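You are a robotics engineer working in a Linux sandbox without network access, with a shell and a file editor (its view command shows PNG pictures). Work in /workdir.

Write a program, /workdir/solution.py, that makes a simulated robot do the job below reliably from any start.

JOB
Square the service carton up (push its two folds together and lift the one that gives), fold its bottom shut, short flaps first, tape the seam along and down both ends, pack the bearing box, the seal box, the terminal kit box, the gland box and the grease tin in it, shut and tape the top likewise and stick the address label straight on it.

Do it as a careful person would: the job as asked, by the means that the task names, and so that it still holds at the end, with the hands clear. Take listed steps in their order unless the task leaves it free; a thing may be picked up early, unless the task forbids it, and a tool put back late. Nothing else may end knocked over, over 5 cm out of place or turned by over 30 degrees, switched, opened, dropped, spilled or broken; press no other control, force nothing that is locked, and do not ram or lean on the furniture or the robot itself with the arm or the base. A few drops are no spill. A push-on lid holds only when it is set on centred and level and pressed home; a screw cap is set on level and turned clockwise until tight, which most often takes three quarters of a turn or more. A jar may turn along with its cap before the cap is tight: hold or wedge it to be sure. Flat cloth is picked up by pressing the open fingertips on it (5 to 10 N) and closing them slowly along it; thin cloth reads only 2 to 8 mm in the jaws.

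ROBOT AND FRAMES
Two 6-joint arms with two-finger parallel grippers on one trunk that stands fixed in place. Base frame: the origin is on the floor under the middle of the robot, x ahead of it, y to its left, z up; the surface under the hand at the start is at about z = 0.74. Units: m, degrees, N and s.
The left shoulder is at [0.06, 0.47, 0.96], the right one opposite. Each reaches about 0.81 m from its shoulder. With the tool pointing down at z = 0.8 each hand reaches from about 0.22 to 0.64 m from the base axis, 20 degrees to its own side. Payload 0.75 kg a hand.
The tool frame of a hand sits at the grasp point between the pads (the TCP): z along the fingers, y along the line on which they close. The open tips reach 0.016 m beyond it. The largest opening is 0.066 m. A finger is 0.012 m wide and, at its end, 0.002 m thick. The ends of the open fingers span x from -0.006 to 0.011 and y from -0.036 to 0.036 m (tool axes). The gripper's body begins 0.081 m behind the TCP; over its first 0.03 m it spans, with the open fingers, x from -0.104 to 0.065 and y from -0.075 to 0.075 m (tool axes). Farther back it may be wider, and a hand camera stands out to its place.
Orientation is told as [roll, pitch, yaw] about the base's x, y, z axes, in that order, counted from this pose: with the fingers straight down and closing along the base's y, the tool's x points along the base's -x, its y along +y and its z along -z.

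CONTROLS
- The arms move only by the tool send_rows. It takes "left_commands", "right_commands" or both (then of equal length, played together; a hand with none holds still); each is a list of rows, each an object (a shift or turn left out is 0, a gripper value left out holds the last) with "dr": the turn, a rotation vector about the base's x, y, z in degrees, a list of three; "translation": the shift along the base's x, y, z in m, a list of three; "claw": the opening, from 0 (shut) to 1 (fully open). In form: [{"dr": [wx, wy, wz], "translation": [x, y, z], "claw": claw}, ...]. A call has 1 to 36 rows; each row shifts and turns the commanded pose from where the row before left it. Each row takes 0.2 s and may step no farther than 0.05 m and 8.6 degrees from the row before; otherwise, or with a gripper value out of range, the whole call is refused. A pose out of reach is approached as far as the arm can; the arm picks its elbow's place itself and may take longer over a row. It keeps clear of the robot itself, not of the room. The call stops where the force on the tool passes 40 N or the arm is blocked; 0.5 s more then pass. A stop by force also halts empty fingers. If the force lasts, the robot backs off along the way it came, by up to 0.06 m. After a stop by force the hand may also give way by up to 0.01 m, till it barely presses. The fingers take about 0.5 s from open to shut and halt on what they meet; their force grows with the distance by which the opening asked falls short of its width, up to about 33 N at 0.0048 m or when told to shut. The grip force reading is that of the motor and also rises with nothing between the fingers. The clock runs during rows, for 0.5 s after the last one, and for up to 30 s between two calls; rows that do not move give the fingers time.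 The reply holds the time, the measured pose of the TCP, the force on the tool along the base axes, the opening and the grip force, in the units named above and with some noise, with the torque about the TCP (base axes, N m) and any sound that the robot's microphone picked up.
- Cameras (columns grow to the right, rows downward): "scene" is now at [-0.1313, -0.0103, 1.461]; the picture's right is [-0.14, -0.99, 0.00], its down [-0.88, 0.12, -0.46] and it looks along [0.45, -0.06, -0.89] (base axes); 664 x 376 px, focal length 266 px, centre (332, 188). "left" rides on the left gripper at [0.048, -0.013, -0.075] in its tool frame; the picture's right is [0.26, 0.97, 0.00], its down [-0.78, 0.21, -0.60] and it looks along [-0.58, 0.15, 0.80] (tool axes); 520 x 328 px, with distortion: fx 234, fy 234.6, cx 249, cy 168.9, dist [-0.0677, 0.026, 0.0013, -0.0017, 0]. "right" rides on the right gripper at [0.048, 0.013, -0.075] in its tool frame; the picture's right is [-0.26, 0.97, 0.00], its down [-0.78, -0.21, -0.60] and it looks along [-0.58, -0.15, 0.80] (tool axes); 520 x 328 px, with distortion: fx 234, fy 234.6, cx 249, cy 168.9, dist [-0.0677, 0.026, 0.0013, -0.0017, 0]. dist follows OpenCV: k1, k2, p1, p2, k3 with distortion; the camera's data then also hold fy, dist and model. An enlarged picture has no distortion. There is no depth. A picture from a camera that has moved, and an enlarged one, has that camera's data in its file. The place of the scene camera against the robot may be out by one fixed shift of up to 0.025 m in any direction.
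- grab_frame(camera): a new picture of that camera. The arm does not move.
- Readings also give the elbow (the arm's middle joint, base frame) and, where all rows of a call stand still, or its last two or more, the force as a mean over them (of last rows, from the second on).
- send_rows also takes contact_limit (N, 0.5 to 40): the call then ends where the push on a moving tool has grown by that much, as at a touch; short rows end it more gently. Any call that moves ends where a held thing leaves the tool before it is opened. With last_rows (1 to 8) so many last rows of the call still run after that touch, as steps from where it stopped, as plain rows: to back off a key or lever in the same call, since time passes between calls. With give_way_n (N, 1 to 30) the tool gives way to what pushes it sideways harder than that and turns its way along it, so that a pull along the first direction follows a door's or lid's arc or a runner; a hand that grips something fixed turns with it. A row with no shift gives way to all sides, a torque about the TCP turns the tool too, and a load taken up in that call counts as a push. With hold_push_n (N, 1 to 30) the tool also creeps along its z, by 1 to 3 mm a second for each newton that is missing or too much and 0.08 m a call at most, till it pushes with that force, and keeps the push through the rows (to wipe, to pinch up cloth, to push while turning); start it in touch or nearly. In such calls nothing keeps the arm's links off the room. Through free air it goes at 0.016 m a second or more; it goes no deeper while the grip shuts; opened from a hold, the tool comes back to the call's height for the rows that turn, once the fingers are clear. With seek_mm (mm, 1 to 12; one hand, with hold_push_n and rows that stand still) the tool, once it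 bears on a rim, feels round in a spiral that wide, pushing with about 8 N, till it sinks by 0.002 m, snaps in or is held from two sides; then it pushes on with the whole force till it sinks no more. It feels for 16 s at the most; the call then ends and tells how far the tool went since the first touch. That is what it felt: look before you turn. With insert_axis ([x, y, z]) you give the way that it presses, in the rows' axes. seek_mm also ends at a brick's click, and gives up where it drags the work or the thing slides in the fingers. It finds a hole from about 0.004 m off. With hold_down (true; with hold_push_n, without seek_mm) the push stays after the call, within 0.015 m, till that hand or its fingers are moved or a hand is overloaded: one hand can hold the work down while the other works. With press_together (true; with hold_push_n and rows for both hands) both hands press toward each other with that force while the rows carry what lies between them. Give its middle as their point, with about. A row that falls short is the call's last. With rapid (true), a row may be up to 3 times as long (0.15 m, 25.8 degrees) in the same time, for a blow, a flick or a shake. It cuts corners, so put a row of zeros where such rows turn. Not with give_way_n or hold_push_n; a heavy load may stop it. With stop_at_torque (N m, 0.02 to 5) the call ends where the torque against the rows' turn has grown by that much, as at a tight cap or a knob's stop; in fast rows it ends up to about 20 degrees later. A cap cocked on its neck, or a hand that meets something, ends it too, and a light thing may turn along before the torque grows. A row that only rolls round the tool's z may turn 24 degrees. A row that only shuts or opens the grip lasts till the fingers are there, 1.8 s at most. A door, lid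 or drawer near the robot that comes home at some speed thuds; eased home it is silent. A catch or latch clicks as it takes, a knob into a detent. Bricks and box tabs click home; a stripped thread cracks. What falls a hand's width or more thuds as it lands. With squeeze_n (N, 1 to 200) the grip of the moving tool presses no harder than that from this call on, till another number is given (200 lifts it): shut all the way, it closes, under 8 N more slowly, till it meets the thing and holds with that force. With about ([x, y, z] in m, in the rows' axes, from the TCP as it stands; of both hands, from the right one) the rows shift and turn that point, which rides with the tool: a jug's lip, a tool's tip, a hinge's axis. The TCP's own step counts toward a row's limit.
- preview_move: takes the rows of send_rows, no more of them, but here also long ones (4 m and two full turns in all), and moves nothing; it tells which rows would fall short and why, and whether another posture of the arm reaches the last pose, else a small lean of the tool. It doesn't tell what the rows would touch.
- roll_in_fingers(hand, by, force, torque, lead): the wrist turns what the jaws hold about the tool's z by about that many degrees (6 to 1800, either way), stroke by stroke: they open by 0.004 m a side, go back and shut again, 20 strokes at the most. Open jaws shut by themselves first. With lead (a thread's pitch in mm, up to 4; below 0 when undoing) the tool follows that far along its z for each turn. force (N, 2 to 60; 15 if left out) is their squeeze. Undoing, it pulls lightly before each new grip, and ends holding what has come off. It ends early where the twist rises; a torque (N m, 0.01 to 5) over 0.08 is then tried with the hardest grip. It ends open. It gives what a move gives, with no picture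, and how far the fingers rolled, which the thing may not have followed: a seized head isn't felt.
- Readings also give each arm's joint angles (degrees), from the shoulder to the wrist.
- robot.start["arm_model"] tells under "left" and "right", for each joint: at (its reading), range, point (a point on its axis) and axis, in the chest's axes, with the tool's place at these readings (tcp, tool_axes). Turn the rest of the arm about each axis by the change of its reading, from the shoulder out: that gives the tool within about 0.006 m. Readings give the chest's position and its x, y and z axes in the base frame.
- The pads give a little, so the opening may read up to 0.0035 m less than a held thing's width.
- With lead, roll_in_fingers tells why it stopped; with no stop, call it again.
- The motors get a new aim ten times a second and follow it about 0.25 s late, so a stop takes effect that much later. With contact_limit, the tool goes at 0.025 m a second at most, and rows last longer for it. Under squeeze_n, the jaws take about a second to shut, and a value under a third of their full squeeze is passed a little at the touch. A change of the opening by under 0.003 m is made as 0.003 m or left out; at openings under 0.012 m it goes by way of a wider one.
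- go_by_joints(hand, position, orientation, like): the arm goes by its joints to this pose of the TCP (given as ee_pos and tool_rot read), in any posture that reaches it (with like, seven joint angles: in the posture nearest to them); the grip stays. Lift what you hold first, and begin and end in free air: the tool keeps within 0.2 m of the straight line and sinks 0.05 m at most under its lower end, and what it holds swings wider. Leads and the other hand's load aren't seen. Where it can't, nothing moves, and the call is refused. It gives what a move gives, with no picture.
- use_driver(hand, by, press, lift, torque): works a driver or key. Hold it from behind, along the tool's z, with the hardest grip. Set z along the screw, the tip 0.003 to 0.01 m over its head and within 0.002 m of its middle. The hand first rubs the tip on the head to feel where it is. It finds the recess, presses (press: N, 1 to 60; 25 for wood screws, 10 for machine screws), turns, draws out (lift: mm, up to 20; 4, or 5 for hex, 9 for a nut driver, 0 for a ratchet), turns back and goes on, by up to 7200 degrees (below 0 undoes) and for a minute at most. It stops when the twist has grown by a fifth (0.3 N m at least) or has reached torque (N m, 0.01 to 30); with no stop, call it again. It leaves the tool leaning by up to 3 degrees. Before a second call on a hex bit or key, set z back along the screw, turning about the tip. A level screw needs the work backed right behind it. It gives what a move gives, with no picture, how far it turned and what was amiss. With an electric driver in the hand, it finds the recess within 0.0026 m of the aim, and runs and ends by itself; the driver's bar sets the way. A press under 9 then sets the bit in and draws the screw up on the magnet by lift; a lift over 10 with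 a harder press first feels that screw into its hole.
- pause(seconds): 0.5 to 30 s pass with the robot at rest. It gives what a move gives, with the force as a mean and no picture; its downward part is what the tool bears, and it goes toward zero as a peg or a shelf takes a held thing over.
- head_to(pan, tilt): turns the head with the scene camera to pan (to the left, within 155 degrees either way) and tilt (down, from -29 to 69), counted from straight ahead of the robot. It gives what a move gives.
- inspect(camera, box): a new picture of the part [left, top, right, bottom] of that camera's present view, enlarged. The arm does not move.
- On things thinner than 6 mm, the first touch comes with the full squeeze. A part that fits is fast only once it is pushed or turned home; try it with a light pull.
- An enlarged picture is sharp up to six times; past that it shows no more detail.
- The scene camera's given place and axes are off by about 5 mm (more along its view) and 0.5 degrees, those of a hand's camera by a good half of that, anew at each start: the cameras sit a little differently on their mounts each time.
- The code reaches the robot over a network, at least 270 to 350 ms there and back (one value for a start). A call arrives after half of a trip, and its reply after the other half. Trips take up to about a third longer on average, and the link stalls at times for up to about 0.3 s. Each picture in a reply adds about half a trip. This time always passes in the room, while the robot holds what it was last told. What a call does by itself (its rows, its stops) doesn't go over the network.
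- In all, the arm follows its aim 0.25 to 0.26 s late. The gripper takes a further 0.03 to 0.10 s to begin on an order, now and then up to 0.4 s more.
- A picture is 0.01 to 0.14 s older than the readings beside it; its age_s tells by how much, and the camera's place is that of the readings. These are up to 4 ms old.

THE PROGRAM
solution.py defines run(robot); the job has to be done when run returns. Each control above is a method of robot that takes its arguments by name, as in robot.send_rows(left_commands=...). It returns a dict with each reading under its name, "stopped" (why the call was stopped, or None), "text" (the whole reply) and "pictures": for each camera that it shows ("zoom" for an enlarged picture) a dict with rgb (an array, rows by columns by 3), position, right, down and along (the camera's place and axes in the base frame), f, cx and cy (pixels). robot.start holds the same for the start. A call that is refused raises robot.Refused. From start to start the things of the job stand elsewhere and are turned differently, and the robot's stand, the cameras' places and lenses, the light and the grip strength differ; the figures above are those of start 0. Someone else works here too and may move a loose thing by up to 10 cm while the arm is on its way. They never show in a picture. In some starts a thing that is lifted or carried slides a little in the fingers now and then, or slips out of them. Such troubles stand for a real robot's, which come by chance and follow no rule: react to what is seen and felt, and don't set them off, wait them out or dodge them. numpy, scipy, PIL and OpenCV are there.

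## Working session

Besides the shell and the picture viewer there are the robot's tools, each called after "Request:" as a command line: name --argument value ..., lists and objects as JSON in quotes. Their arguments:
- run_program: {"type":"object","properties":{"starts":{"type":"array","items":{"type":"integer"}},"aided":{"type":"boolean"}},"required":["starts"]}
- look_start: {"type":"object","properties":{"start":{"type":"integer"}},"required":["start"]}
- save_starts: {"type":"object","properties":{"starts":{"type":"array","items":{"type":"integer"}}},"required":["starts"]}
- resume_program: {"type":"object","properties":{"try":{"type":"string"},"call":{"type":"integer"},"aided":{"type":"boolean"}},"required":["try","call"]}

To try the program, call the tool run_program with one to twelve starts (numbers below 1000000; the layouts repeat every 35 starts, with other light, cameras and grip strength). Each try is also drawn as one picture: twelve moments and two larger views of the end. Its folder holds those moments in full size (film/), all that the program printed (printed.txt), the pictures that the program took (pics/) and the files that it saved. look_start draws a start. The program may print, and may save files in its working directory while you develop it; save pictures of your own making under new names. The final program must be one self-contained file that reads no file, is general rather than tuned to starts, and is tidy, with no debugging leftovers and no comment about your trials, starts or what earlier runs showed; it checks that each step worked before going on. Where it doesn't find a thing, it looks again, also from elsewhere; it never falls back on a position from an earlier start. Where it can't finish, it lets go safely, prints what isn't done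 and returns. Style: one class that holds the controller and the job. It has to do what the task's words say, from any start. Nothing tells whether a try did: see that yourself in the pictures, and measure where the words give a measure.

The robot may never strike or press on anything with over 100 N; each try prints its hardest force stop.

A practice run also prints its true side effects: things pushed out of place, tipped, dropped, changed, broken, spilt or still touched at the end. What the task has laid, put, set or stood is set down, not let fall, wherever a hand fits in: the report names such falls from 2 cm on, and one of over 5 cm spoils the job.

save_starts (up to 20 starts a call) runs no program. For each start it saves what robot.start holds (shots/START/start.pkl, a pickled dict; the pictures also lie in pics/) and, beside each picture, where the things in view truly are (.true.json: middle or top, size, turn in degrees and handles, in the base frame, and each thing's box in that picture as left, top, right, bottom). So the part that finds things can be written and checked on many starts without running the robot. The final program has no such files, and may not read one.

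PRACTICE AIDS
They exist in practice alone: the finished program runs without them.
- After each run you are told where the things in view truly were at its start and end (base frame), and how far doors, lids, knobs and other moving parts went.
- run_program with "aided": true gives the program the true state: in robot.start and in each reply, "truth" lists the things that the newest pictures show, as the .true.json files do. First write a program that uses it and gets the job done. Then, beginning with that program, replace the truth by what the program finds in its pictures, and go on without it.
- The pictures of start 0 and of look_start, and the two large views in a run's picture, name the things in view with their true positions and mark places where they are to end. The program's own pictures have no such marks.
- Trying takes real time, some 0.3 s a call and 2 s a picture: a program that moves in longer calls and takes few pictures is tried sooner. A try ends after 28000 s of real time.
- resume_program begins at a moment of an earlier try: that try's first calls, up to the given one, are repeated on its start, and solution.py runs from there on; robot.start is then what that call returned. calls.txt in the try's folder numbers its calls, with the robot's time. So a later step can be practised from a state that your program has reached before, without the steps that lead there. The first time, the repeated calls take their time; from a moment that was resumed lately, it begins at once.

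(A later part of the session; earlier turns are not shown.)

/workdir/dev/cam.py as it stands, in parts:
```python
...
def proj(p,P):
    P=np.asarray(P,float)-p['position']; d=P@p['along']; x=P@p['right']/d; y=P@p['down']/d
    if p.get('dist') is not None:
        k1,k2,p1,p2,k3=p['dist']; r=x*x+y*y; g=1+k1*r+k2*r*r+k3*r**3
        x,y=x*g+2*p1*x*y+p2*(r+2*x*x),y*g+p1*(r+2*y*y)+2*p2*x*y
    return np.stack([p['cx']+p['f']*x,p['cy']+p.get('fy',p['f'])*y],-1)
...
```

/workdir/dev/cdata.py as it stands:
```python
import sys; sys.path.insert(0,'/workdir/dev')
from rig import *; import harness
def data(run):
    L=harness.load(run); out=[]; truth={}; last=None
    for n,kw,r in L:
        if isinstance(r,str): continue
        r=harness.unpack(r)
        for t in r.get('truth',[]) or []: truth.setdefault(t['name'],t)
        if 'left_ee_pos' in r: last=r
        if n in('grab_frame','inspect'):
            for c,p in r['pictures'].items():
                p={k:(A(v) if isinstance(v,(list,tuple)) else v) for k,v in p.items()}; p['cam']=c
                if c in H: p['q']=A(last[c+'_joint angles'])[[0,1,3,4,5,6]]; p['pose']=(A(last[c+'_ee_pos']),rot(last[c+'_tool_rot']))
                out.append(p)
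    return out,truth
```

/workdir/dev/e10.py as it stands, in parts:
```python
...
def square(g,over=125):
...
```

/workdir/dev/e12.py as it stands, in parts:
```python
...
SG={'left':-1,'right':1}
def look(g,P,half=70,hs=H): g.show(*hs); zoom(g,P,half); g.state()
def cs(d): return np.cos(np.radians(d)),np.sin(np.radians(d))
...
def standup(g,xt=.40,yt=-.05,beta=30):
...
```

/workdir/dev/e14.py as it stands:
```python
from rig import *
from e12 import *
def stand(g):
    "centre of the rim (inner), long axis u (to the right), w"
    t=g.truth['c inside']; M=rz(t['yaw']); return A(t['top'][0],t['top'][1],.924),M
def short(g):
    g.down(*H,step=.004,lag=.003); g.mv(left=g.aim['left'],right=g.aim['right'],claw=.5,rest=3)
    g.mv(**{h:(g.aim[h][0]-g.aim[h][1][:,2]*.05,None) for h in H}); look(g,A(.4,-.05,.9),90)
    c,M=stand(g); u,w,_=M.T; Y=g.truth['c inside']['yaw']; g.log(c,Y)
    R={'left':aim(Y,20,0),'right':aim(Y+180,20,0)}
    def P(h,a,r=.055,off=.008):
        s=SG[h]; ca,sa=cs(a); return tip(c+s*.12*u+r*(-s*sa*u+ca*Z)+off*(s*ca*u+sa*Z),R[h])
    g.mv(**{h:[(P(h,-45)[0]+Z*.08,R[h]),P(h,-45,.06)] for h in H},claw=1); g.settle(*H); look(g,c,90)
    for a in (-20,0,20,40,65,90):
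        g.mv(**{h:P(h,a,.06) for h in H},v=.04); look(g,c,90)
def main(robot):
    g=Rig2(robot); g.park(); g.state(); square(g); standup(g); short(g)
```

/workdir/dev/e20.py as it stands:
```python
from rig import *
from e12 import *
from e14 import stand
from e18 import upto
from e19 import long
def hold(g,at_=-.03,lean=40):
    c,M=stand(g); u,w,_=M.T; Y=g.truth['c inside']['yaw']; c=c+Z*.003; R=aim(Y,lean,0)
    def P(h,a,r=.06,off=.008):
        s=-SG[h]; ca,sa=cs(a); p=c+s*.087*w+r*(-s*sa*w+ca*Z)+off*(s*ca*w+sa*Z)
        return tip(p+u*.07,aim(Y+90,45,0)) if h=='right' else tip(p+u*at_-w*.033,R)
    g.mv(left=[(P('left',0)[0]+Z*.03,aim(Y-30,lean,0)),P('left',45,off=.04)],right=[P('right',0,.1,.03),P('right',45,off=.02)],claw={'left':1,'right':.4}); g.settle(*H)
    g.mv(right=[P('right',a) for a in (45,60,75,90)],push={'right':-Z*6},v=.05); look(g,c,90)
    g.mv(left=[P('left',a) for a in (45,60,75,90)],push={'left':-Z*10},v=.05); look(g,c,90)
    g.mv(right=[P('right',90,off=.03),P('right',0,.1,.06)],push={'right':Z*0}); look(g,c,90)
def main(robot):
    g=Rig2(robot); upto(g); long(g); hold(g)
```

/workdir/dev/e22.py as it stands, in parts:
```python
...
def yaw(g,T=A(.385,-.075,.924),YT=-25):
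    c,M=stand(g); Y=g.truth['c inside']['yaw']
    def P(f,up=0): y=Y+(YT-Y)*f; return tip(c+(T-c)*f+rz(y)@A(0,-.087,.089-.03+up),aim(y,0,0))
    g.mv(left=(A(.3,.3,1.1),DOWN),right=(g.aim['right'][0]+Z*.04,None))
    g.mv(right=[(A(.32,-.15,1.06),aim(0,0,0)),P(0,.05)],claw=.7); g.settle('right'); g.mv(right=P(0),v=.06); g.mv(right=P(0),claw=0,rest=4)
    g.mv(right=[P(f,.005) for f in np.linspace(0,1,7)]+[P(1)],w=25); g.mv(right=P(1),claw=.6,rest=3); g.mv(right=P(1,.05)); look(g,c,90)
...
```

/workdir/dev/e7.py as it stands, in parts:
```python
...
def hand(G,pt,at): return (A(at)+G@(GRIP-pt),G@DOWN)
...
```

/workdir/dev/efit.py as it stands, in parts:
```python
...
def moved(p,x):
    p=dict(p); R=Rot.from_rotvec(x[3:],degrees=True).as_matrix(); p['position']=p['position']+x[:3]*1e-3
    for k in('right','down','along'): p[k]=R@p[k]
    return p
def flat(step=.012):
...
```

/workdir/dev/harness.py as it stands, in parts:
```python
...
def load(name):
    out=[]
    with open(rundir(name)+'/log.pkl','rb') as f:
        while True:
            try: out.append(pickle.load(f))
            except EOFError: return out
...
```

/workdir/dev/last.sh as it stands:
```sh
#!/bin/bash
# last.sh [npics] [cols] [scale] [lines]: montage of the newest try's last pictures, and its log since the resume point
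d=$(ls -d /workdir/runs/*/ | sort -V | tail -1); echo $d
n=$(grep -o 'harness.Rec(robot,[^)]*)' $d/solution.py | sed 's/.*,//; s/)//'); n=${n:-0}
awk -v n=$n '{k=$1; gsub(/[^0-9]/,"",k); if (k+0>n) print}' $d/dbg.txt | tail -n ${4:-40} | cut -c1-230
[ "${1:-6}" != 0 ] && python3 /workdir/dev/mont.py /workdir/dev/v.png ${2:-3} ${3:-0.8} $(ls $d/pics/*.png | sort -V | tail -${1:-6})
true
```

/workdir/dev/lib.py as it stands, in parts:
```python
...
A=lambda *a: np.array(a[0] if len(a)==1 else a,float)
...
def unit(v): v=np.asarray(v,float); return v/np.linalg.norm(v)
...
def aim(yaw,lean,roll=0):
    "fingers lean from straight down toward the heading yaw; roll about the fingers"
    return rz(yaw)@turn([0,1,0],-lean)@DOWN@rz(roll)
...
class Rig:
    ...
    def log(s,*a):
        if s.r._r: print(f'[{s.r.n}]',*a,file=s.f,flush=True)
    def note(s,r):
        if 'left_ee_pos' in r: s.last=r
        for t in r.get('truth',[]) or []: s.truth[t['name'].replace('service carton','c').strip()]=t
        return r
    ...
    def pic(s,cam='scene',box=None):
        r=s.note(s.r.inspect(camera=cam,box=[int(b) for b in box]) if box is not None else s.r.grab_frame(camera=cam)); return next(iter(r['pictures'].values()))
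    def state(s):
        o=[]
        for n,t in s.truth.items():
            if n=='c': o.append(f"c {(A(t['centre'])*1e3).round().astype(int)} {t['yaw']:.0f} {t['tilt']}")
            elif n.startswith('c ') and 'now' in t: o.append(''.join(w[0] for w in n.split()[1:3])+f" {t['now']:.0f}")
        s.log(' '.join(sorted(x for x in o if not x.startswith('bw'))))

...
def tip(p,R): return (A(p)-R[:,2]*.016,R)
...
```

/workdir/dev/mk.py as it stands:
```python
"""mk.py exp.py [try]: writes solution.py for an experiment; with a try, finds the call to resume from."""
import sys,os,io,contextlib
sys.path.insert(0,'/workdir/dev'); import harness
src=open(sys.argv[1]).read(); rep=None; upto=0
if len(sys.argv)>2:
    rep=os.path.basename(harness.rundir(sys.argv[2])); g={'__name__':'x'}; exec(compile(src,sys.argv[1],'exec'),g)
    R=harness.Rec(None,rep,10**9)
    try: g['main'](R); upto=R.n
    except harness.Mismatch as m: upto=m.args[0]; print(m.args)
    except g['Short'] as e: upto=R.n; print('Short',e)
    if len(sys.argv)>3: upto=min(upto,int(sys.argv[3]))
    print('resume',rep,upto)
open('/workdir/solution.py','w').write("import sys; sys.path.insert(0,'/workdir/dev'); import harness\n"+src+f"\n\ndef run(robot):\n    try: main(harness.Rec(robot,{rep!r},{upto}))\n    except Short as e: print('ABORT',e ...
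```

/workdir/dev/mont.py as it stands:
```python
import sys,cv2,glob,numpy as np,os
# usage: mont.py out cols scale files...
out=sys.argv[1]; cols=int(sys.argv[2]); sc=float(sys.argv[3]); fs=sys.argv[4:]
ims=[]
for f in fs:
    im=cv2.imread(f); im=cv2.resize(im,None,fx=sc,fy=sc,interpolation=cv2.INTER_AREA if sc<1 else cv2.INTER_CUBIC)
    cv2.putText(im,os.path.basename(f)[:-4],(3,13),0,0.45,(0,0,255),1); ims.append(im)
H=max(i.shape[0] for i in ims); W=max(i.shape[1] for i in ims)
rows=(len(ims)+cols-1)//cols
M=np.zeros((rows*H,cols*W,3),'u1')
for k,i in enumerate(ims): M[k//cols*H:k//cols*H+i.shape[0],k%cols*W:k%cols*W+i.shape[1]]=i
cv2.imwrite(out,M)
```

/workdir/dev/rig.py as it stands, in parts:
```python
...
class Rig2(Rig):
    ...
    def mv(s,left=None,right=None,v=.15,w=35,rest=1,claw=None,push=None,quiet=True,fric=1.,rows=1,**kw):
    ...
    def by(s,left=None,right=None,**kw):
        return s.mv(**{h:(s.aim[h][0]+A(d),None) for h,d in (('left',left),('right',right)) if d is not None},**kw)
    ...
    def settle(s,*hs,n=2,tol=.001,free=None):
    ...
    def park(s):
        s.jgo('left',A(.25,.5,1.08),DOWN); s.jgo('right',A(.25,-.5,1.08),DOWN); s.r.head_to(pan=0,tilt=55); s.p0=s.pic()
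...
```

```bash
cd /workdir; cat > dev/mfit.py <<'E'
import sys; sys.path.insert(0,'/workdir/dev')
from efit import *; import pickle
out=pickle.load(open('/workdir/dev/efit.pkl','rb')); P0,N0,K=flat()
def axes(h,q):
    s=1 if h=='right' else -1
    p0,p1,p2,p3,R=fk(h,q,True); y=rz(s*q[0])[:,1]; f=unit(p2-p1); w=R@rz(-s*q[5])[:,1]
    return [s*Z,y,y,s*f,w,s*R[:,2]],[p0,p0,p1,p2,p2,p2],(p0,p1,p2,p3,R)
def torque(h,q):
    ax,pt,(p0,p1,p2,p3,R)=axes(h,q)
    ms=[(.8,p0+(p1-p0)*.7,1),(.75,(p1+p2)/2,2),(.12,p2+R[:,2]*.04,4),(.6,p3-R[:,2]*.1,5)]
    return A([sum(np.cross(c-pt[j],-Z*9.81*m)@ax[j] for m,c,k in ms if k>=j) for j in range(6)])
V=[]
for ri,(run,(c,Y,pics)) in enumerate(out.items()):
    P=c+P0@rz(Y).T
    for p in pics:
        if p['cam'] not in H or p['inl']<55 or np.abs(p['x'][:3]).max()>25: continue
        i=p['idx']; f=lambda x:((proj(moved(p,x),P[i])-p['m'])*p['n']).sum(1)
        J=np.stack([(f(p['x']+e*.01)-f(p['x']-e*.01))/.02 for e in np.eye(6)],1); r=f(p['x']); Hh=J.T@J
        x=p['x']-np.linalg.solve(Hh,J.T@r); C=np.linalg.inv(Hh)*.8**2+np.diag([.4]*3+[.05]*3)**2
        V.append(dict(run=ri,h=p['cam'],q=p['q'],x=x,L=np.linalg.cholesky(np.linalg.inv(C)).T,pose=p['pose'],pos=p['position'],tau=torque(p['cam'],p['q']),c=c,sd=np.sqrt(np.diag(C))))
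def predict(v,dq,mount,base=np.zeros(6)):
    h=v['h']; p,R=fk(h,v['q']); p2,R2=fk(h,v['q']+dq); D=R2@R.T; Rt=D@v['pose'][1]
    pos=v['pose'][0]+p2-p+D@(v['pos']-v['pose'][0])+Rt@mount[:3]*1e-3; D=Rot.from_rotvec(Rt@mount[3:],degrees=True).as_matrix()@D
    B=Rot.from_rotvec(base[3:],degrees=True).as_matrix(); pos=v['c']+B@(pos-v['c'])+base[:3]*1e-3
    return np.r_[(pos-v['pos'])*1e3,rv(B@D)]
def fit(VV,terms,show=True):
    n=len(terms)
    def un(x): return x[:6],x[6:12],x[12:18],x[18:]
    def dq(v,x):
        d=un(x)[0].copy()
        for k,(j,f) in enumerate(terms): d[j]+=x[18+k]*f(v)
        return d
    def e(x): return np.array([v['x']-predict(v,dq(v,x),un(x)[1],un(x)[2]) for v in VV])
    f=lambda x:np.r_[np.concatenate([v['L']@r for v,r in zip(VV,e(x))]),x[:6]/3,x[6:9]/3,x[9:12]/.4,x[12:18]/A(.4,.4,.5,.05,.05,.3),x[18:]/3]
    o=least_squares(f,np.zeros(18+n),loss='soft_l1',max_nfev=15); E=e(o.x); a,m,b,t=un(o.x)
    if show: print(VV[0]['run'],VV[0]['h'][0],len(VV),'chi %.2f'%np.sqrt(np.mean(o.fun**2)),'med',np.median(np.abs(E),0).round(2),'off',a.round(1),'mount',m.round(1),'t',t.round(2))
    return o.x,E
G=[[v for v in V if v['run']==r and v['h']==h] for r in range(3) for h in H]
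flex=[(j,lambda v,j=j:v['tau'][j]) for j in(1,2,3,4)]; play=[(j,lambda v,j=j:np.tanh(v['tau'][j]/.03)) for j in(3,4)]
if __name__=='__main__':
    print(np.median([v['sd'] for v in V],0))
    for name,t in(('offsets',[]),('flex',flex),('flex+play',flex+play)):
        print(name)
        for g in G: fit(g,t)
E
time python3 dev/mfit.py
```

```text
[2.5625 1.4568 2.015  0.2197 0.3514 0.137 ]
offsets
0 l 34 chi 1.53 med [2.73 0.83 1.12 0.11 0.14 0.2 ] off [-1.2 -0.2 -0.4  2.2  3.  -1.7] mount [-1.9  2.1  4.4 -0.3 -0.1  0. ] t []
0 r 33 chi 1.23 med [1.52 0.69 1.09 0.14 0.2  0.14] off [ 1.  -0.   0.1 -2.2 -1.   1.2] mount [4.5 2.7 3.7 0.2 0.  0. ] t []
1 l 28 chi 1.07 med [2.9  0.9  0.88 0.06 0.2  0.16] off [-0.4 -0.5  0.2  1.4 -0.4 -1.5] mount [ 2.4  2.3  0.5 -0.3  0.1 -0. ] t []
1 r 36 chi 1.38 med [1.35 0.81 1.18 0.12 0.22 0.13] off [-1.  -0.7  0.1  1.9  1.  -1.5] mount [-0.3  1.2  0.3 -0.2 -0.5 -0. ] t []
2 l 35 chi 1.83 med [3.72 1.14 1.5  0.18 0.3  0.28] off [ 1.5 -0.2 -0.1 -2.5 -2.1 -5.4] mount [ 1.4  4.5 -0.2 -0.4 -0.4  0.1] t []
2 r 35 chi 1.47 med [1.78 1.04 0.9  0.07 0.22 0.15] off [ 0.3  0.2 -0.2 -2.5  1.4 -1.9] mount [ 0.3 -0.5 -0.7  0.  -0.2 -0.6] t []
flex
0 l 34 chi 1.56 med [2.54 0.94 1.09 0.11 0.15 0.19] off [-1.3 -0.6  0.4  2.2  3.  -1.7] mount [-1.8  2.1  4.3 -0.3 -0.1  0. ] t [ 0.04 -0.15  0.07  0.21]
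0 r 33 chi 1.19 med [1.55 0.72 0.99 0.13 0.19 0.14] off [ 1.  -0.3  0.3 -2.2 -1.   1.2] mount [4.6 2.8 3.4 0.2 0.  0. ] t [ 0.03 -0.03  0.    0.08]
1 l 28 chi 1.03 med [2.67 0.81 0.91 0.06 0.21 0.16] off [-0.4 -0.7  0.4  1.4 -0.4 -1.5] mount [ 2.3  2.3  0.2 -0.3  0.1  0. ] t [ 0.02 -0.02 -0.13  0.06]
1 r 36 chi 1.32 med [1.37 0.79 1.22 0.11 0.24 0.15] off [-1.  -0.6  0.4  2.   1.  -1.5] mount [-0.3  1.2  0.7 -0.2 -0.5 -0. ] t [ 0.01 -0.08  0.15  0.29]
2 l 35 chi 2.34 med [4.09 2.97 2.62 0.36 0.45 0.35] off [ 1.4 -0.7  0.1 -2.4 -2.2 -2.6] mount [-0.   0.4 -0.1 -0.7 -0.3  2.2] t [ 0.05 -0.01  0.17  0.24]
2 r 35 chi 1.46 med [1.85 1.12 0.81 0.08 0.22 0.15] off [ 0.3  0.2 -0.4 -2.5  1.4 -2.5] mount [ 0.2  0.1 -0.6  0.  -0.2 -0. ] t [ 0.    0.04 -0.04 -0.02]
flex+play
0 l 34 chi 1.69 med [2.56 1.4  1.62 0.14 0.2  0.21] off [-1.2  0.3 -0.4  2.1  3.  -1.4] mount [-1.1  1.5  2.2 -0.3 -0.2  0.2] t [-0.01 -0.09 -0.39 -0.28  0.01  0.02]
0 r 33 chi 2.14 med [3.79 2.07 2.3  0.17 0.41 0.18] off [ 1.  -0.2  0.2 -2.2 -1.   0.6] mount [ 0.7  0.3  0.5 -0.1  0.5  0.5] t [ 0.01 -0.01  0.15 -0.18 -0.04  0.01]
1 l 28 chi 1.02 med [2.66 0.84 0.93 0.06 0.22 0.16] off [-0.4 -0.7  0.4  1.4 -0.4 -1.5] mount [ 2.3  2.3  0.2 -0.3  0.1  0. ] t [ 0.02 -0.03 -0.09 -0.03 -0.02  0.03]
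1 r 36 chi 1.32 med [1.38 0.79 1.22 0.12 0.23 0.14] off [-1.  -0.6  0.4  1.9  1.  -1.5] mount [-0.3  1.2  0.6 -0.2 -0.5 -0. ] t [ 0.01 -0.09  0.1   0.38  0.01 -0.02]
2 l 35 chi 2.17 med [4.2  2.28 2.92 0.29 0.46 0.33] off [ 1.4 -0.9  0.4 -2.5 -2.1 -3. ] mount [ 0.2  0.9 -0.1 -0.8 -0.3  2.1] t [ 0.08 -0.05  0.32 -0.15 -0.03  0.09]
2 r 35 chi 1.45 med [1.91 1.19 0.81 0.07 0.21 0.15] off [ 0.3  0.2 -0.4 -2.5  1.4 -2.7] mount [ 0.2  0.3 -0.7  0.  -0.2  0.2] t [ 0.    0.05 -0.17 -0.08  0.05  0.02]
real	1m5.080s
user	1m5.011s
sys	0m0.070s
```

```bash
cd /workdir
cat > dev/e28.py <<'E'
from rig import *
from e12 import *
from e14 import stand, short
def creep(g):
    c,M=stand(g); u,w,_=M.T; Y=g.truth['c inside']['yaw']
    def P(h,a,r=.055,off=.006,lean=20):
        s=SG[h]; ca,sa=cs(a); return tip(c+s*.12*u+r*(-s*sa*u+ca*Z)+off*(s*ca*u+sa*Z),aim(Y+90+90*s,lean,0))
    def F(h,a,f): s=SG[h]; ca,sa=cs(a); return -f*(s*ca*u+sa*Z)
    def st(x): g.pic(); g.log(x,[g.truth[f'c {n} bottom flap']['now'] for n in H],g.last['t'])
    for ts in ((.5,),(10,),(20,),(30,),(30,30),(30,30,30,30)):
        g.mv(**{h:[P(h,a) for a in (90,110,125)] for h in H},push={h:F(h,125,3) for h in H},v=.08)
        for t in ts: g.note(g.r.pause(seconds=t))
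        st('held')
        g.mv(**{h:[P(h,a,.055) for a in (100,75,50)] for h in H},push={h:Z*0 for h in H},v=.08); st('rest')
    g.note(g.r.pause(seconds=30)); st('later')
def main(robot):
    g=Rig2(robot); g.park(); g.state(); square(g); standup(g); short(g); creep(g)
E
python3 dev/mk.py dev/e28.py 041
```

```text
(95, 'send_rows', 'send_rows')
resume 041_start21 95
```

Request:
resume_program --try "041_start21" --call 95 --aided true

```text
start 21: the program ran to its end; ended at 466 s after 36 calls; force stops 0; side effects: none; picture: runs/058_start21/film.png
truly, at the start (base frame, m): service carton middle [0.44, 0.035, 0.742], turned -90.0 degrees; bearing box middle [0.418, 0.226, 0.757], turned -71.0 degrees; service carton inside top [0.395, 0.035, 0.828], turned -90.0 degrees; seal box middle [0.474, 0.336, 0.752], turned 170.0 degrees; terminal kit box middle [0.316, 0.41, 0.758], turned 76.0 degrees; gland box middle [0.322, 0.205, 0.756], turned 61.0 degrees; grease tin middle [0.32, -0.32, 0.758], turned -90.0 degrees; address label middle [0.59, 0.28, 0.815], turned -90.0 degrees; service carton front bottom flap middle [0.346, 0.035, 0.742], turned to 0.0 degrees (shut 90.0, open 0.0); service carton left bottom flap middle [0.35, 0.07, 0.749], turned to 0.0 degrees (shut 90.0, open 0.0); service carton back bottom flap middle [0.346, -0.135, 0.752], turned to 0.0 degrees (shut 90.0, open 0.0); service carton left wall middle [0.44, 0.07, 0.749], turned to 2.0 degrees (shut 90.0, open 0.0); service carton back wall middle [0.44, -0.135, 0.752], turned to 178.0 degrees (shut 90.0, open 0.0); label feeder middle [0.616, 0.28, 0.777], turned -90.0 degrees; service carton left top flap middle [0.53, 0.07, 0.749], turned to 0.0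 degrees (shut 90.0, open 0.0); service carton front top flap middle [0.534, 0.035, 0.742], turned to 0.0 degrees (shut 90.0, open 0.0)
truly, at the end (base frame, m): service carton middle [0.32, -0.028, 0.876], turned -90.0 degrees; bearing box middle [0.415, 0.231, 0.757], turned -72.0 degrees; service carton inside top [0.407, -0.028, 0.921], turned -90.0 degrees; seal box middle [0.474, 0.336, 0.752], turned 170.0 degrees; terminal kit box middle [0.316, 0.41, 0.758], turned 76.0 degrees; gland box middle [0.322, 0.207, 0.756], turned 63.0 degrees; grease tin middle [0.32, -0.32, 0.758], turned -90.0 degrees; address label middle [0.59, 0.28, 0.815], turned -90.0 degrees; service carton right bottom flap middle [0.408, -0.109, 0.928], turned to 84.2 degrees (shut 90.0, open 0.0); service carton left bottom flap middle [0.405, 0.049, 0.929], turned to 82.5 degrees (shut 90.0, open 0.0); service carton left wall middle [0.406, 0.091, 0.876], turned to 88.0 degrees (shut 90.0, open 0.0); service carton right wall middle [0.407, -0.152, 0.876], turned to 88.0 degrees (shut 90.0, open 0.0); service carton back bottom flap middle [0.494, -0.033, 0.97], turned to -1.0 degrees (shut 90.0, open 0.0); service carton front bottom flap middle [0.32, -0.028, 0.97], turned to 0.1 degrees (shut 90.0, open 0.0); service carton back wall middle [0.493, -0.033, 0.876], turned to 92.0 degrees (shut 90.0, open 0.0); service carton left top flap middle [0.406, 0.091, 0.787], turned to 0.0 degrees (shut 90.0, open 0.0)
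truly, parts that move: service carton front bottom flap turns from 90 (shut) to 0 (open) degrees: 0 at the start, 0 to 0.1 on the way, 0.1 at the end; service carton left bottom flap turns from 90 (shut) to 0 (open) degrees: 0 at the start, -36 to 135.1 on the way, 82.5 at the end; service carton back bottom flap turns from 90 (shut) to 0 (open) degrees: 0 at the start, -1.8 to 0 on the way, -1 at the end; service carton left wall turns from 90 (shut) to 0 (open) degrees: 2 at the start, 2 to 135 on the way, 88 at the end; service carton back wall turns from 90 (shut) to 0 (open) degrees: 178 at the start, 45 to 178 on the way, 92 at the end; service carton left top flap turns from 90 (shut) to 0 (open) degrees: 0 at the start, 0 to 0 on the way, 0 at the end; service carton front top flap turns from 90 (shut) to 0 (open) degrees: 0 at the start, 0 to 1.9 on the way, 1.9 at the end; service carton back top flap turns from 90 (shut) to 0 (open) degrees: 0 at the start, -0.4 to 5.8 on the way, -0.4 at the end
```

```bash
cd /workdir; dev/last.sh 0
```

```text
/workdir/runs/058_start21/
[98] held [126.3, 133.7] 153.8
[100] rest [70.7, 75.5] 156.7
[103] held [130.0, 137.8] 170.5
[105] rest [78.7, 83.6] 173.6
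[108] held [133.3, 137.9] 197.5
[110] rest [81.1, 83.7] 200.5
[113] held [130.6, 137.9] 234.2
[115] rest [81.1, 83.7] 237.1
[119] held [128.4, 138.3] 301.7
[121] rest [81.1, 84.1] 304.6
[127] held [129.9, 138.4] 431.2
[129] rest [82.5, 84.2] 434.0
[131] later [82.5, 84.2] 465.6
```

```bash
cd /workdir
cat > dev/e29.py <<'E'
from rig import *
from e12 import *
from e14 import stand, short
from e22 import yaw,long
def creep(g):
    c,M=stand(g); u,w,_=M.T; Y=g.truth['c inside']['yaw']
    def P(h,a,r=.055,off=.006,lean=20):
        s=SG[h]; ca,sa=cs(a); return tip(c+s*.12*u+r*(-s*sa*u+ca*Z)+off*(s*ca*u+sa*Z),aim(Y+90+90*s,lean,0))
    def F(h,a,f): s=SG[h]; ca,sa=cs(a); return -f*(s*ca*u+sa*Z)
    def st(x): g.pic(); g.log(x,[g.truth[f'c {n} bottom flap']['now'] for n in H],g.last['t'])
    for ts in ((.5,),):
        g.mv(**{h:[P(h,a) for a in (90,110,125)] for h in H},push={h:F(h,125,3) for h in H},v=.08)
        for t in ts: g.note(g.r.pause(seconds=t))
        st('held')
        g.mv(**{h:[P(h,a,.055) for a in (100,75,50)] for h in H},push={h:Z*0 for h in H},v=.08); st('rest')
def one(g):
    c,M=stand(g); u,w,_=M.T; Y=g.truth['c inside']['yaw']; g.log(c,Y); c=c+Z*.003
    def P(h,a,r=.066,off=.004,lean=55):
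        s=-SG[h]; ca,sa=cs(a); return tip(c+s*.087*w+r*(-s*sa*w+ca*Z)+off*(s*ca*w+sa*Z),aim(Y-90*s,lean if h=='left' else 45,0))
    def F(h,a,f): s=-SG[h]; ca,sa=cs(a); return -f*(s*ca*w+sa*Z)
    L,R=H; B=lambda o:P(R,0,.025,o)
    g.mv(left=[P(L,0,.09,.06),P(L,-20)],right=[P(R,0,.11,.06),B(.025)],claw=1); g.settle(*H)
    g.mv(left=P(L,0),right=B(.003),v=.05)
    for a,f in ((10,6),(20,6),(30,6),(40,6),(50,5),(70,4),(86,4)):
        g.mv(left=P(L,a),push={L:F(L,a,f),R:F(R,0,f*cs(a)[0])},v=.04,rows=3); look(g,c,60)
def main(robot):
    g=Rig2(robot); g.park(); g.state(); square(g); standup(g); short(g); creep(g); g.by(left=A(0,.04,.07),right=A(0,-.04,.07)); yaw(g); one(g)
E
python3 dev/mk.py dev/e29.py 058
```

```text
(100, 'send_rows', 'send_rows')
resume 058_start21 100
```

Request:
resume_program --try "058_start21" --call 100 --aided true

```text
start 21: the program ran to its end; ended at 213 s after 29 calls; force stops 0; side effects: sp carton back is still touched; sp carton back bottom is still touched; sp carton front bottom is still touched; picture: runs/059_start21/film.png
truly, at the start (base frame, m): service carton middle [0.44, 0.035, 0.742], turned -90.0 degrees; bearing box middle [0.418, 0.226, 0.757], turned -71.0 degrees; service carton inside top [0.395, 0.035, 0.828], turned -90.0 degrees; seal box middle [0.474, 0.336, 0.752], turned 170.0 degrees; terminal kit box middle [0.316, 0.41, 0.758], turned 76.0 degrees; gland box middle [0.322, 0.205, 0.756], turned 61.0 degrees; grease tin middle [0.32, -0.32, 0.758], turned -90.0 degrees; address label middle [0.59, 0.28, 0.815], turned -90.0 degrees; service carton front bottom flap middle [0.346, 0.035, 0.742], turned to 0.0 degrees (shut 90.0, open 0.0); service carton left bottom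 flap middle [0.35, 0.07, 0.749], turned to 0.0 degrees (shut 90.0, open 0.0); service carton back bottom flap middle [0.346, -0.135, 0.752], turned to 0.0 degrees (shut 90.0, open 0.0); service carton left wall middle [0.44, 0.07, 0.749], turned to 2.0 degrees (shut 90.0, open 0.0); service carton back wall middle [0.44, -0.135, 0.752], turned to 178.0 degrees (shut 90.0, open 0.0); label feeder middle [0.616, 0.28, 0.777], turned -90.0 degrees; service carton left top flap middle [0.53, 0.07, 0.749], turned to 0.0 degrees (shut 90.0, open 0.0); service carton front top flap middle [0.534, 0.035, 0.742], turned to 0.0 degrees (shut 90.0, open 0.0)
truly, at the end (base frame, m): service carton middle [0.361, -0.159, 0.876], turned -25.0 degrees; bearing box middle [0.415, 0.231, 0.757], turned -72.0 degrees; service carton inside top [0.398, -0.081, 0.921], turned -25.0 degrees; seal box middle [0.474, 0.336, 0.752], turned 170.0 degrees; terminal kit box middle [0.316, 0.41, 0.758], turned 76.0 degrees; gland box middle [0.322, 0.207, 0.756], turned 63.0 degrees; grease tin middle [0.32, -0.32, 0.758], turned -90.0 degrees; address label middle [0.59, 0.28, 0.815], turned -90.0 degrees; service carton front bottom flap middle [0.363, -0.155, 0.97], turned to 7.1 degrees (shut 90.0, open 0.0); service carton back bottom flap middle [0.434, -0.004, 0.97], turned to 2.4 degrees (shut 90.0, open 0.0); service carton back wall middle [0.434, -0.002, 0.876], turned to 90.0 degrees (shut 90.0, open 0.0); service carton right bottom flap middle [0.47, -0.115, 0.934], turned to 75.4 degrees (shut 90.0, open 0.0); service carton left bottom flap middle [0.324, -0.046, 0.937], turned to 70.7 degrees (shut 90.0, open 0.0); service carton right wall middle [0.508, -0.132, 0.876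], turned to 90.0 degrees (shut 90.0, open 0.0); service carton back top flap middle [0.434, -0.002, 0.783], turned to -0.1 degrees (shut 90.0, open 0.0); service carton front top flap middle [0.362, -0.157, 0.783], turned to 3.1 degrees (shut 90.0, open 0.0)
truly, parts that move: service carton front bottom flap turns from 90 (shut) to 0 (open) degrees: 0 at the start, -1.7 to 7.1 on the way, 7.1 at the end; service carton left bottom flap turns from 90 (shut) to 0 (open) degrees: 0 at the start, 0 to 126.3 on the way, 70.7 at the end; service carton back bottom flap turns from 90 (shut) to 0 (open) degrees: 0 at the start, -1.3 to 8.1 on the way, 2.4 at the end; service carton left wall turns from 90 (shut) to 0 (open) degrees: 2 at the start, 2 to 89.6 on the way, 89.6 at the end; service carton back wall turns from 90 (shut) to 0 (open) degrees: 178 at the start, 90 to 178 on the way, 90 at the end; service carton left top flap turns from 90 (shut) to 0 (open) degrees: 0 at the start, 0 to 0 on the way, 0 at the end; service carton front top flap turns from 90 (shut) to 0 (open) degrees: 0 at the start, 0 to 3.2 on the way, 3.1 at the end; service carton right bottom flap turns from 90 (shut) to 0 (open) degrees: 84 at the start, 75.2 to 133.7 on the way, 75.4 at the end
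```

```bash
cd /workdir; dev/last.sh 6 3 0.6
```

```text
/workdir/runs/059_start21/
[110] L 299 302 1098 e -1 2 -2 f 0 -1 3 op 65.9 | R 350 -155 1051 e 1 -1 2 f 0 0 -1 op 39.4 |
[111] bb -1 bt 0 c [ 363 -153  876] -25 90 fb -0 ft 1 lb 70 lt 0 lw 88 rb 75 rt -0 rw 88
[111] [ 0.4   -0.075  0.924] -25.0
[116] L 436 4 998 e -3 -5 -4 f -3 -3 0 op 65.9 | R 356 -166 962 e -1 1 -2 f 0 2 3 op 65.9 |
[117] bb 8 bt 0 c [ 364 -153  876] -25 90 fb 2 ft 1 lb 70 lt 0 lw 90 rb 75 rt -0 rw 90
[118] L 439 2 995 e 5 4 -4 f -2 -7 -2 op 65.9 | R 357 -166 962 e 0 1 -2 f -1 1 3 op 65.9 |
[119] bb 8 bt 0 c [ 364 -153  876] -25 90 fb 4 ft 1 lb 70 lt 0 lw 90 rb 75 rt -0 rw 90
[120] L 443 -1 988 e 13 10 -7 f -4 -8 -2 op 65.9 | R 357 -166 961 e 0 1 -2 f -1 1 4 op 65.9 |
[121] bb 8 bt 0 c [ 363 -153  876] -26 89 fb 5 ft 1 lb 70 lt 0 lw 90 rb 75 rt -0 rw 90
[122] L 447 -3 980 e 21 17 -9 f -4 -10 -3 op 65.9 | R 358 -167 961 e 1 0 -2 f -1 1 4 op 65.9 |
[123] bb 8 bt 0 c [ 363 -154  876] -26 89 fb 6 ft 1 lb 71 lt 0 lw 90 rb 75 rt -0 rw 90
[124] L 451 -4 972 e 29 24 -10 f -4 -11 -3 op 65.9 | R 360 -169 962 e 3 -2 -2 f -1 2 3 op 65.9 |
[125] bb 8 bt 0 c [ 363 -155  876] -25 89 fb 6 ft 1 lb 71 lt 0 lw 90 rb 76 rt -0 rw 90
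[126] L 457 -4 948 e 40 36 -15 f -5 -12 -2 op 65.9 | R 360 -171 960 e 3 -4 -3 f -2 1 3 op 65.9 |
[127] bb 8 bt 0 c [ 362 -157  876] -25 90 fb 6 ft 3 lb 71 lt 0 lw 90 rb 76 rt -0 rw 90
[128] L 460 -4 928 e 45 40 -17 f -4 -14 -2 op 65.9 | R 361 -174 959 e 4 -7 -5 f -1 4 3 op 65.9 |
[129] bb 2 bt -0 c [ 361 -159  876] -25 90 fb 7 ft 3 lb 71 lt 0 lw 90 rb 75 rt -0 rw 90
```

View /workdir/dev/v.png

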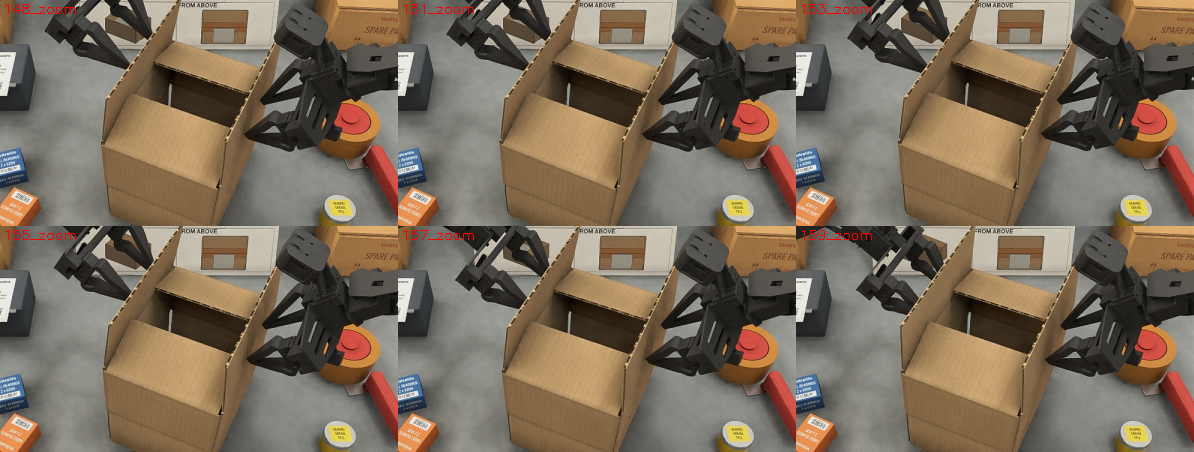

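```bash
cd /workdir
python3 - <<'E'
import json,numpy as np
for s in range(25):
    T={}
    for c in('scene','left','right'):
        for t in json.load(open(f'shots/{s}/pics/000_{c}.true.json'))['things']:
            if 'centre' in t and 'yaw' in t: T.setdefault(t['name']+(('L' if t['centre'][1]>0 else 'R') if 'roll' in t['name'] else ''),t)
    f=lambda n,y=True:('%3d %4d'%(T[n]['centre'][0]*1e3,T[n]['centre'][1]*1e3)+(' %4d'%T[n]['yaw'] if y else '')) if n in T else ' '*(13 if y else 8)
    print('%2d'%s,'|'.join([f('service carton'),f('bearing box',0),f('seal box',0),f('terminal kit box',0),f('gland box',0),f('address label'),f('grease tin',0),f('red tape gun'),f('parcel tape rollL',0)]))
E
```

```text
 0              |347  210|310  312|528  229|412  328|528  359  -75|404 -306|             |        
 1 436  -15  -88|270  386|282  242|392  251|410  327|508  214 -101|256 -391|             |        
 2              |321  499|508  298|341  290|439  484|607  398 -107|361 -211|             |        
 3 383  -44  -78|301  198|471  362|399  159|325  336|568  110  -59|258 -345|             |        
 4 403   17  -98|237   78|306  234|421  223|389  332|566  184  -82|282 -336|             |440  465
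 5 438  -51  -90|411  154|429  295|554  199|598  343|664  208  -82|470 -403|             |540  465
 6 417   -1  -99|415  254|491  376|615   81|328  357|622  298  -96|303 -321|             |490  515
 7 382  -19  -77|423  303|326  260|567   87|330  166|512  317  -92|308 -379|             |        
 8 360   10  -90|323  222|372  327|452  225|493  373|601  214 -111|309 -328|             |490  515
 9 416  115  -93|290  298|444  499|435  296|280  415|554  356  -69|256 -265|             |        
10              |328  156|343  243|448  191|634  267|576  138  -95|300 -436|             |490  415
11 340  -15  -90|230  175|324  357|376  165|255  261|490  230  -90|220 -370|             |        
12 446   31 -102|272  270|377  403|421  272|274  358|538  267 -114|269 -336|             |440  515
13 406  -11  -78|357  166|318  335|446  247|438  326|607  253  -70|313 -384|             |490  465
14 490  -65  -90|413  163|393  300|500  280|605  297|640  180  -90|370 -420|             |        
15 420  103  -98|459  275|325  342|502  423|408  382|568  288 -114|406 -241|             |490  565
16 490  -65  -90|336  121|593  292|491  163|385  310|640  180  -90|370 -420|             |        
17              |266  288|312  442|434  249|402  345|551  295  -62|242 -312|             |        
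18 387   22  -74|271  204|317  397|436  248|425  375|546  278  -81|258 -236|             |440  515
19              |336  160|446  340|421  230|349  268|640  230  -90|370 -370|             |540  465
20 355  -41  -84|331  234|432  267|429  152|322  403|557  189  -82|255 -371|             |        
21 440   35  -90|418  226|474  336|316  410|322  205|590  280  -90|320 -320|             |        
22 468  151 -101|329  310|328  411|432  358|436  493|612  404  -78|307 -217|             |490  615
23 390   35  -90|262  295|309  405|358  211|444  390|540  280  -90|270 -320|             |440  515
24 440   35  -90|306  250|380  420|487  212|300  353|590  280  -90|320 -320|             |        
```

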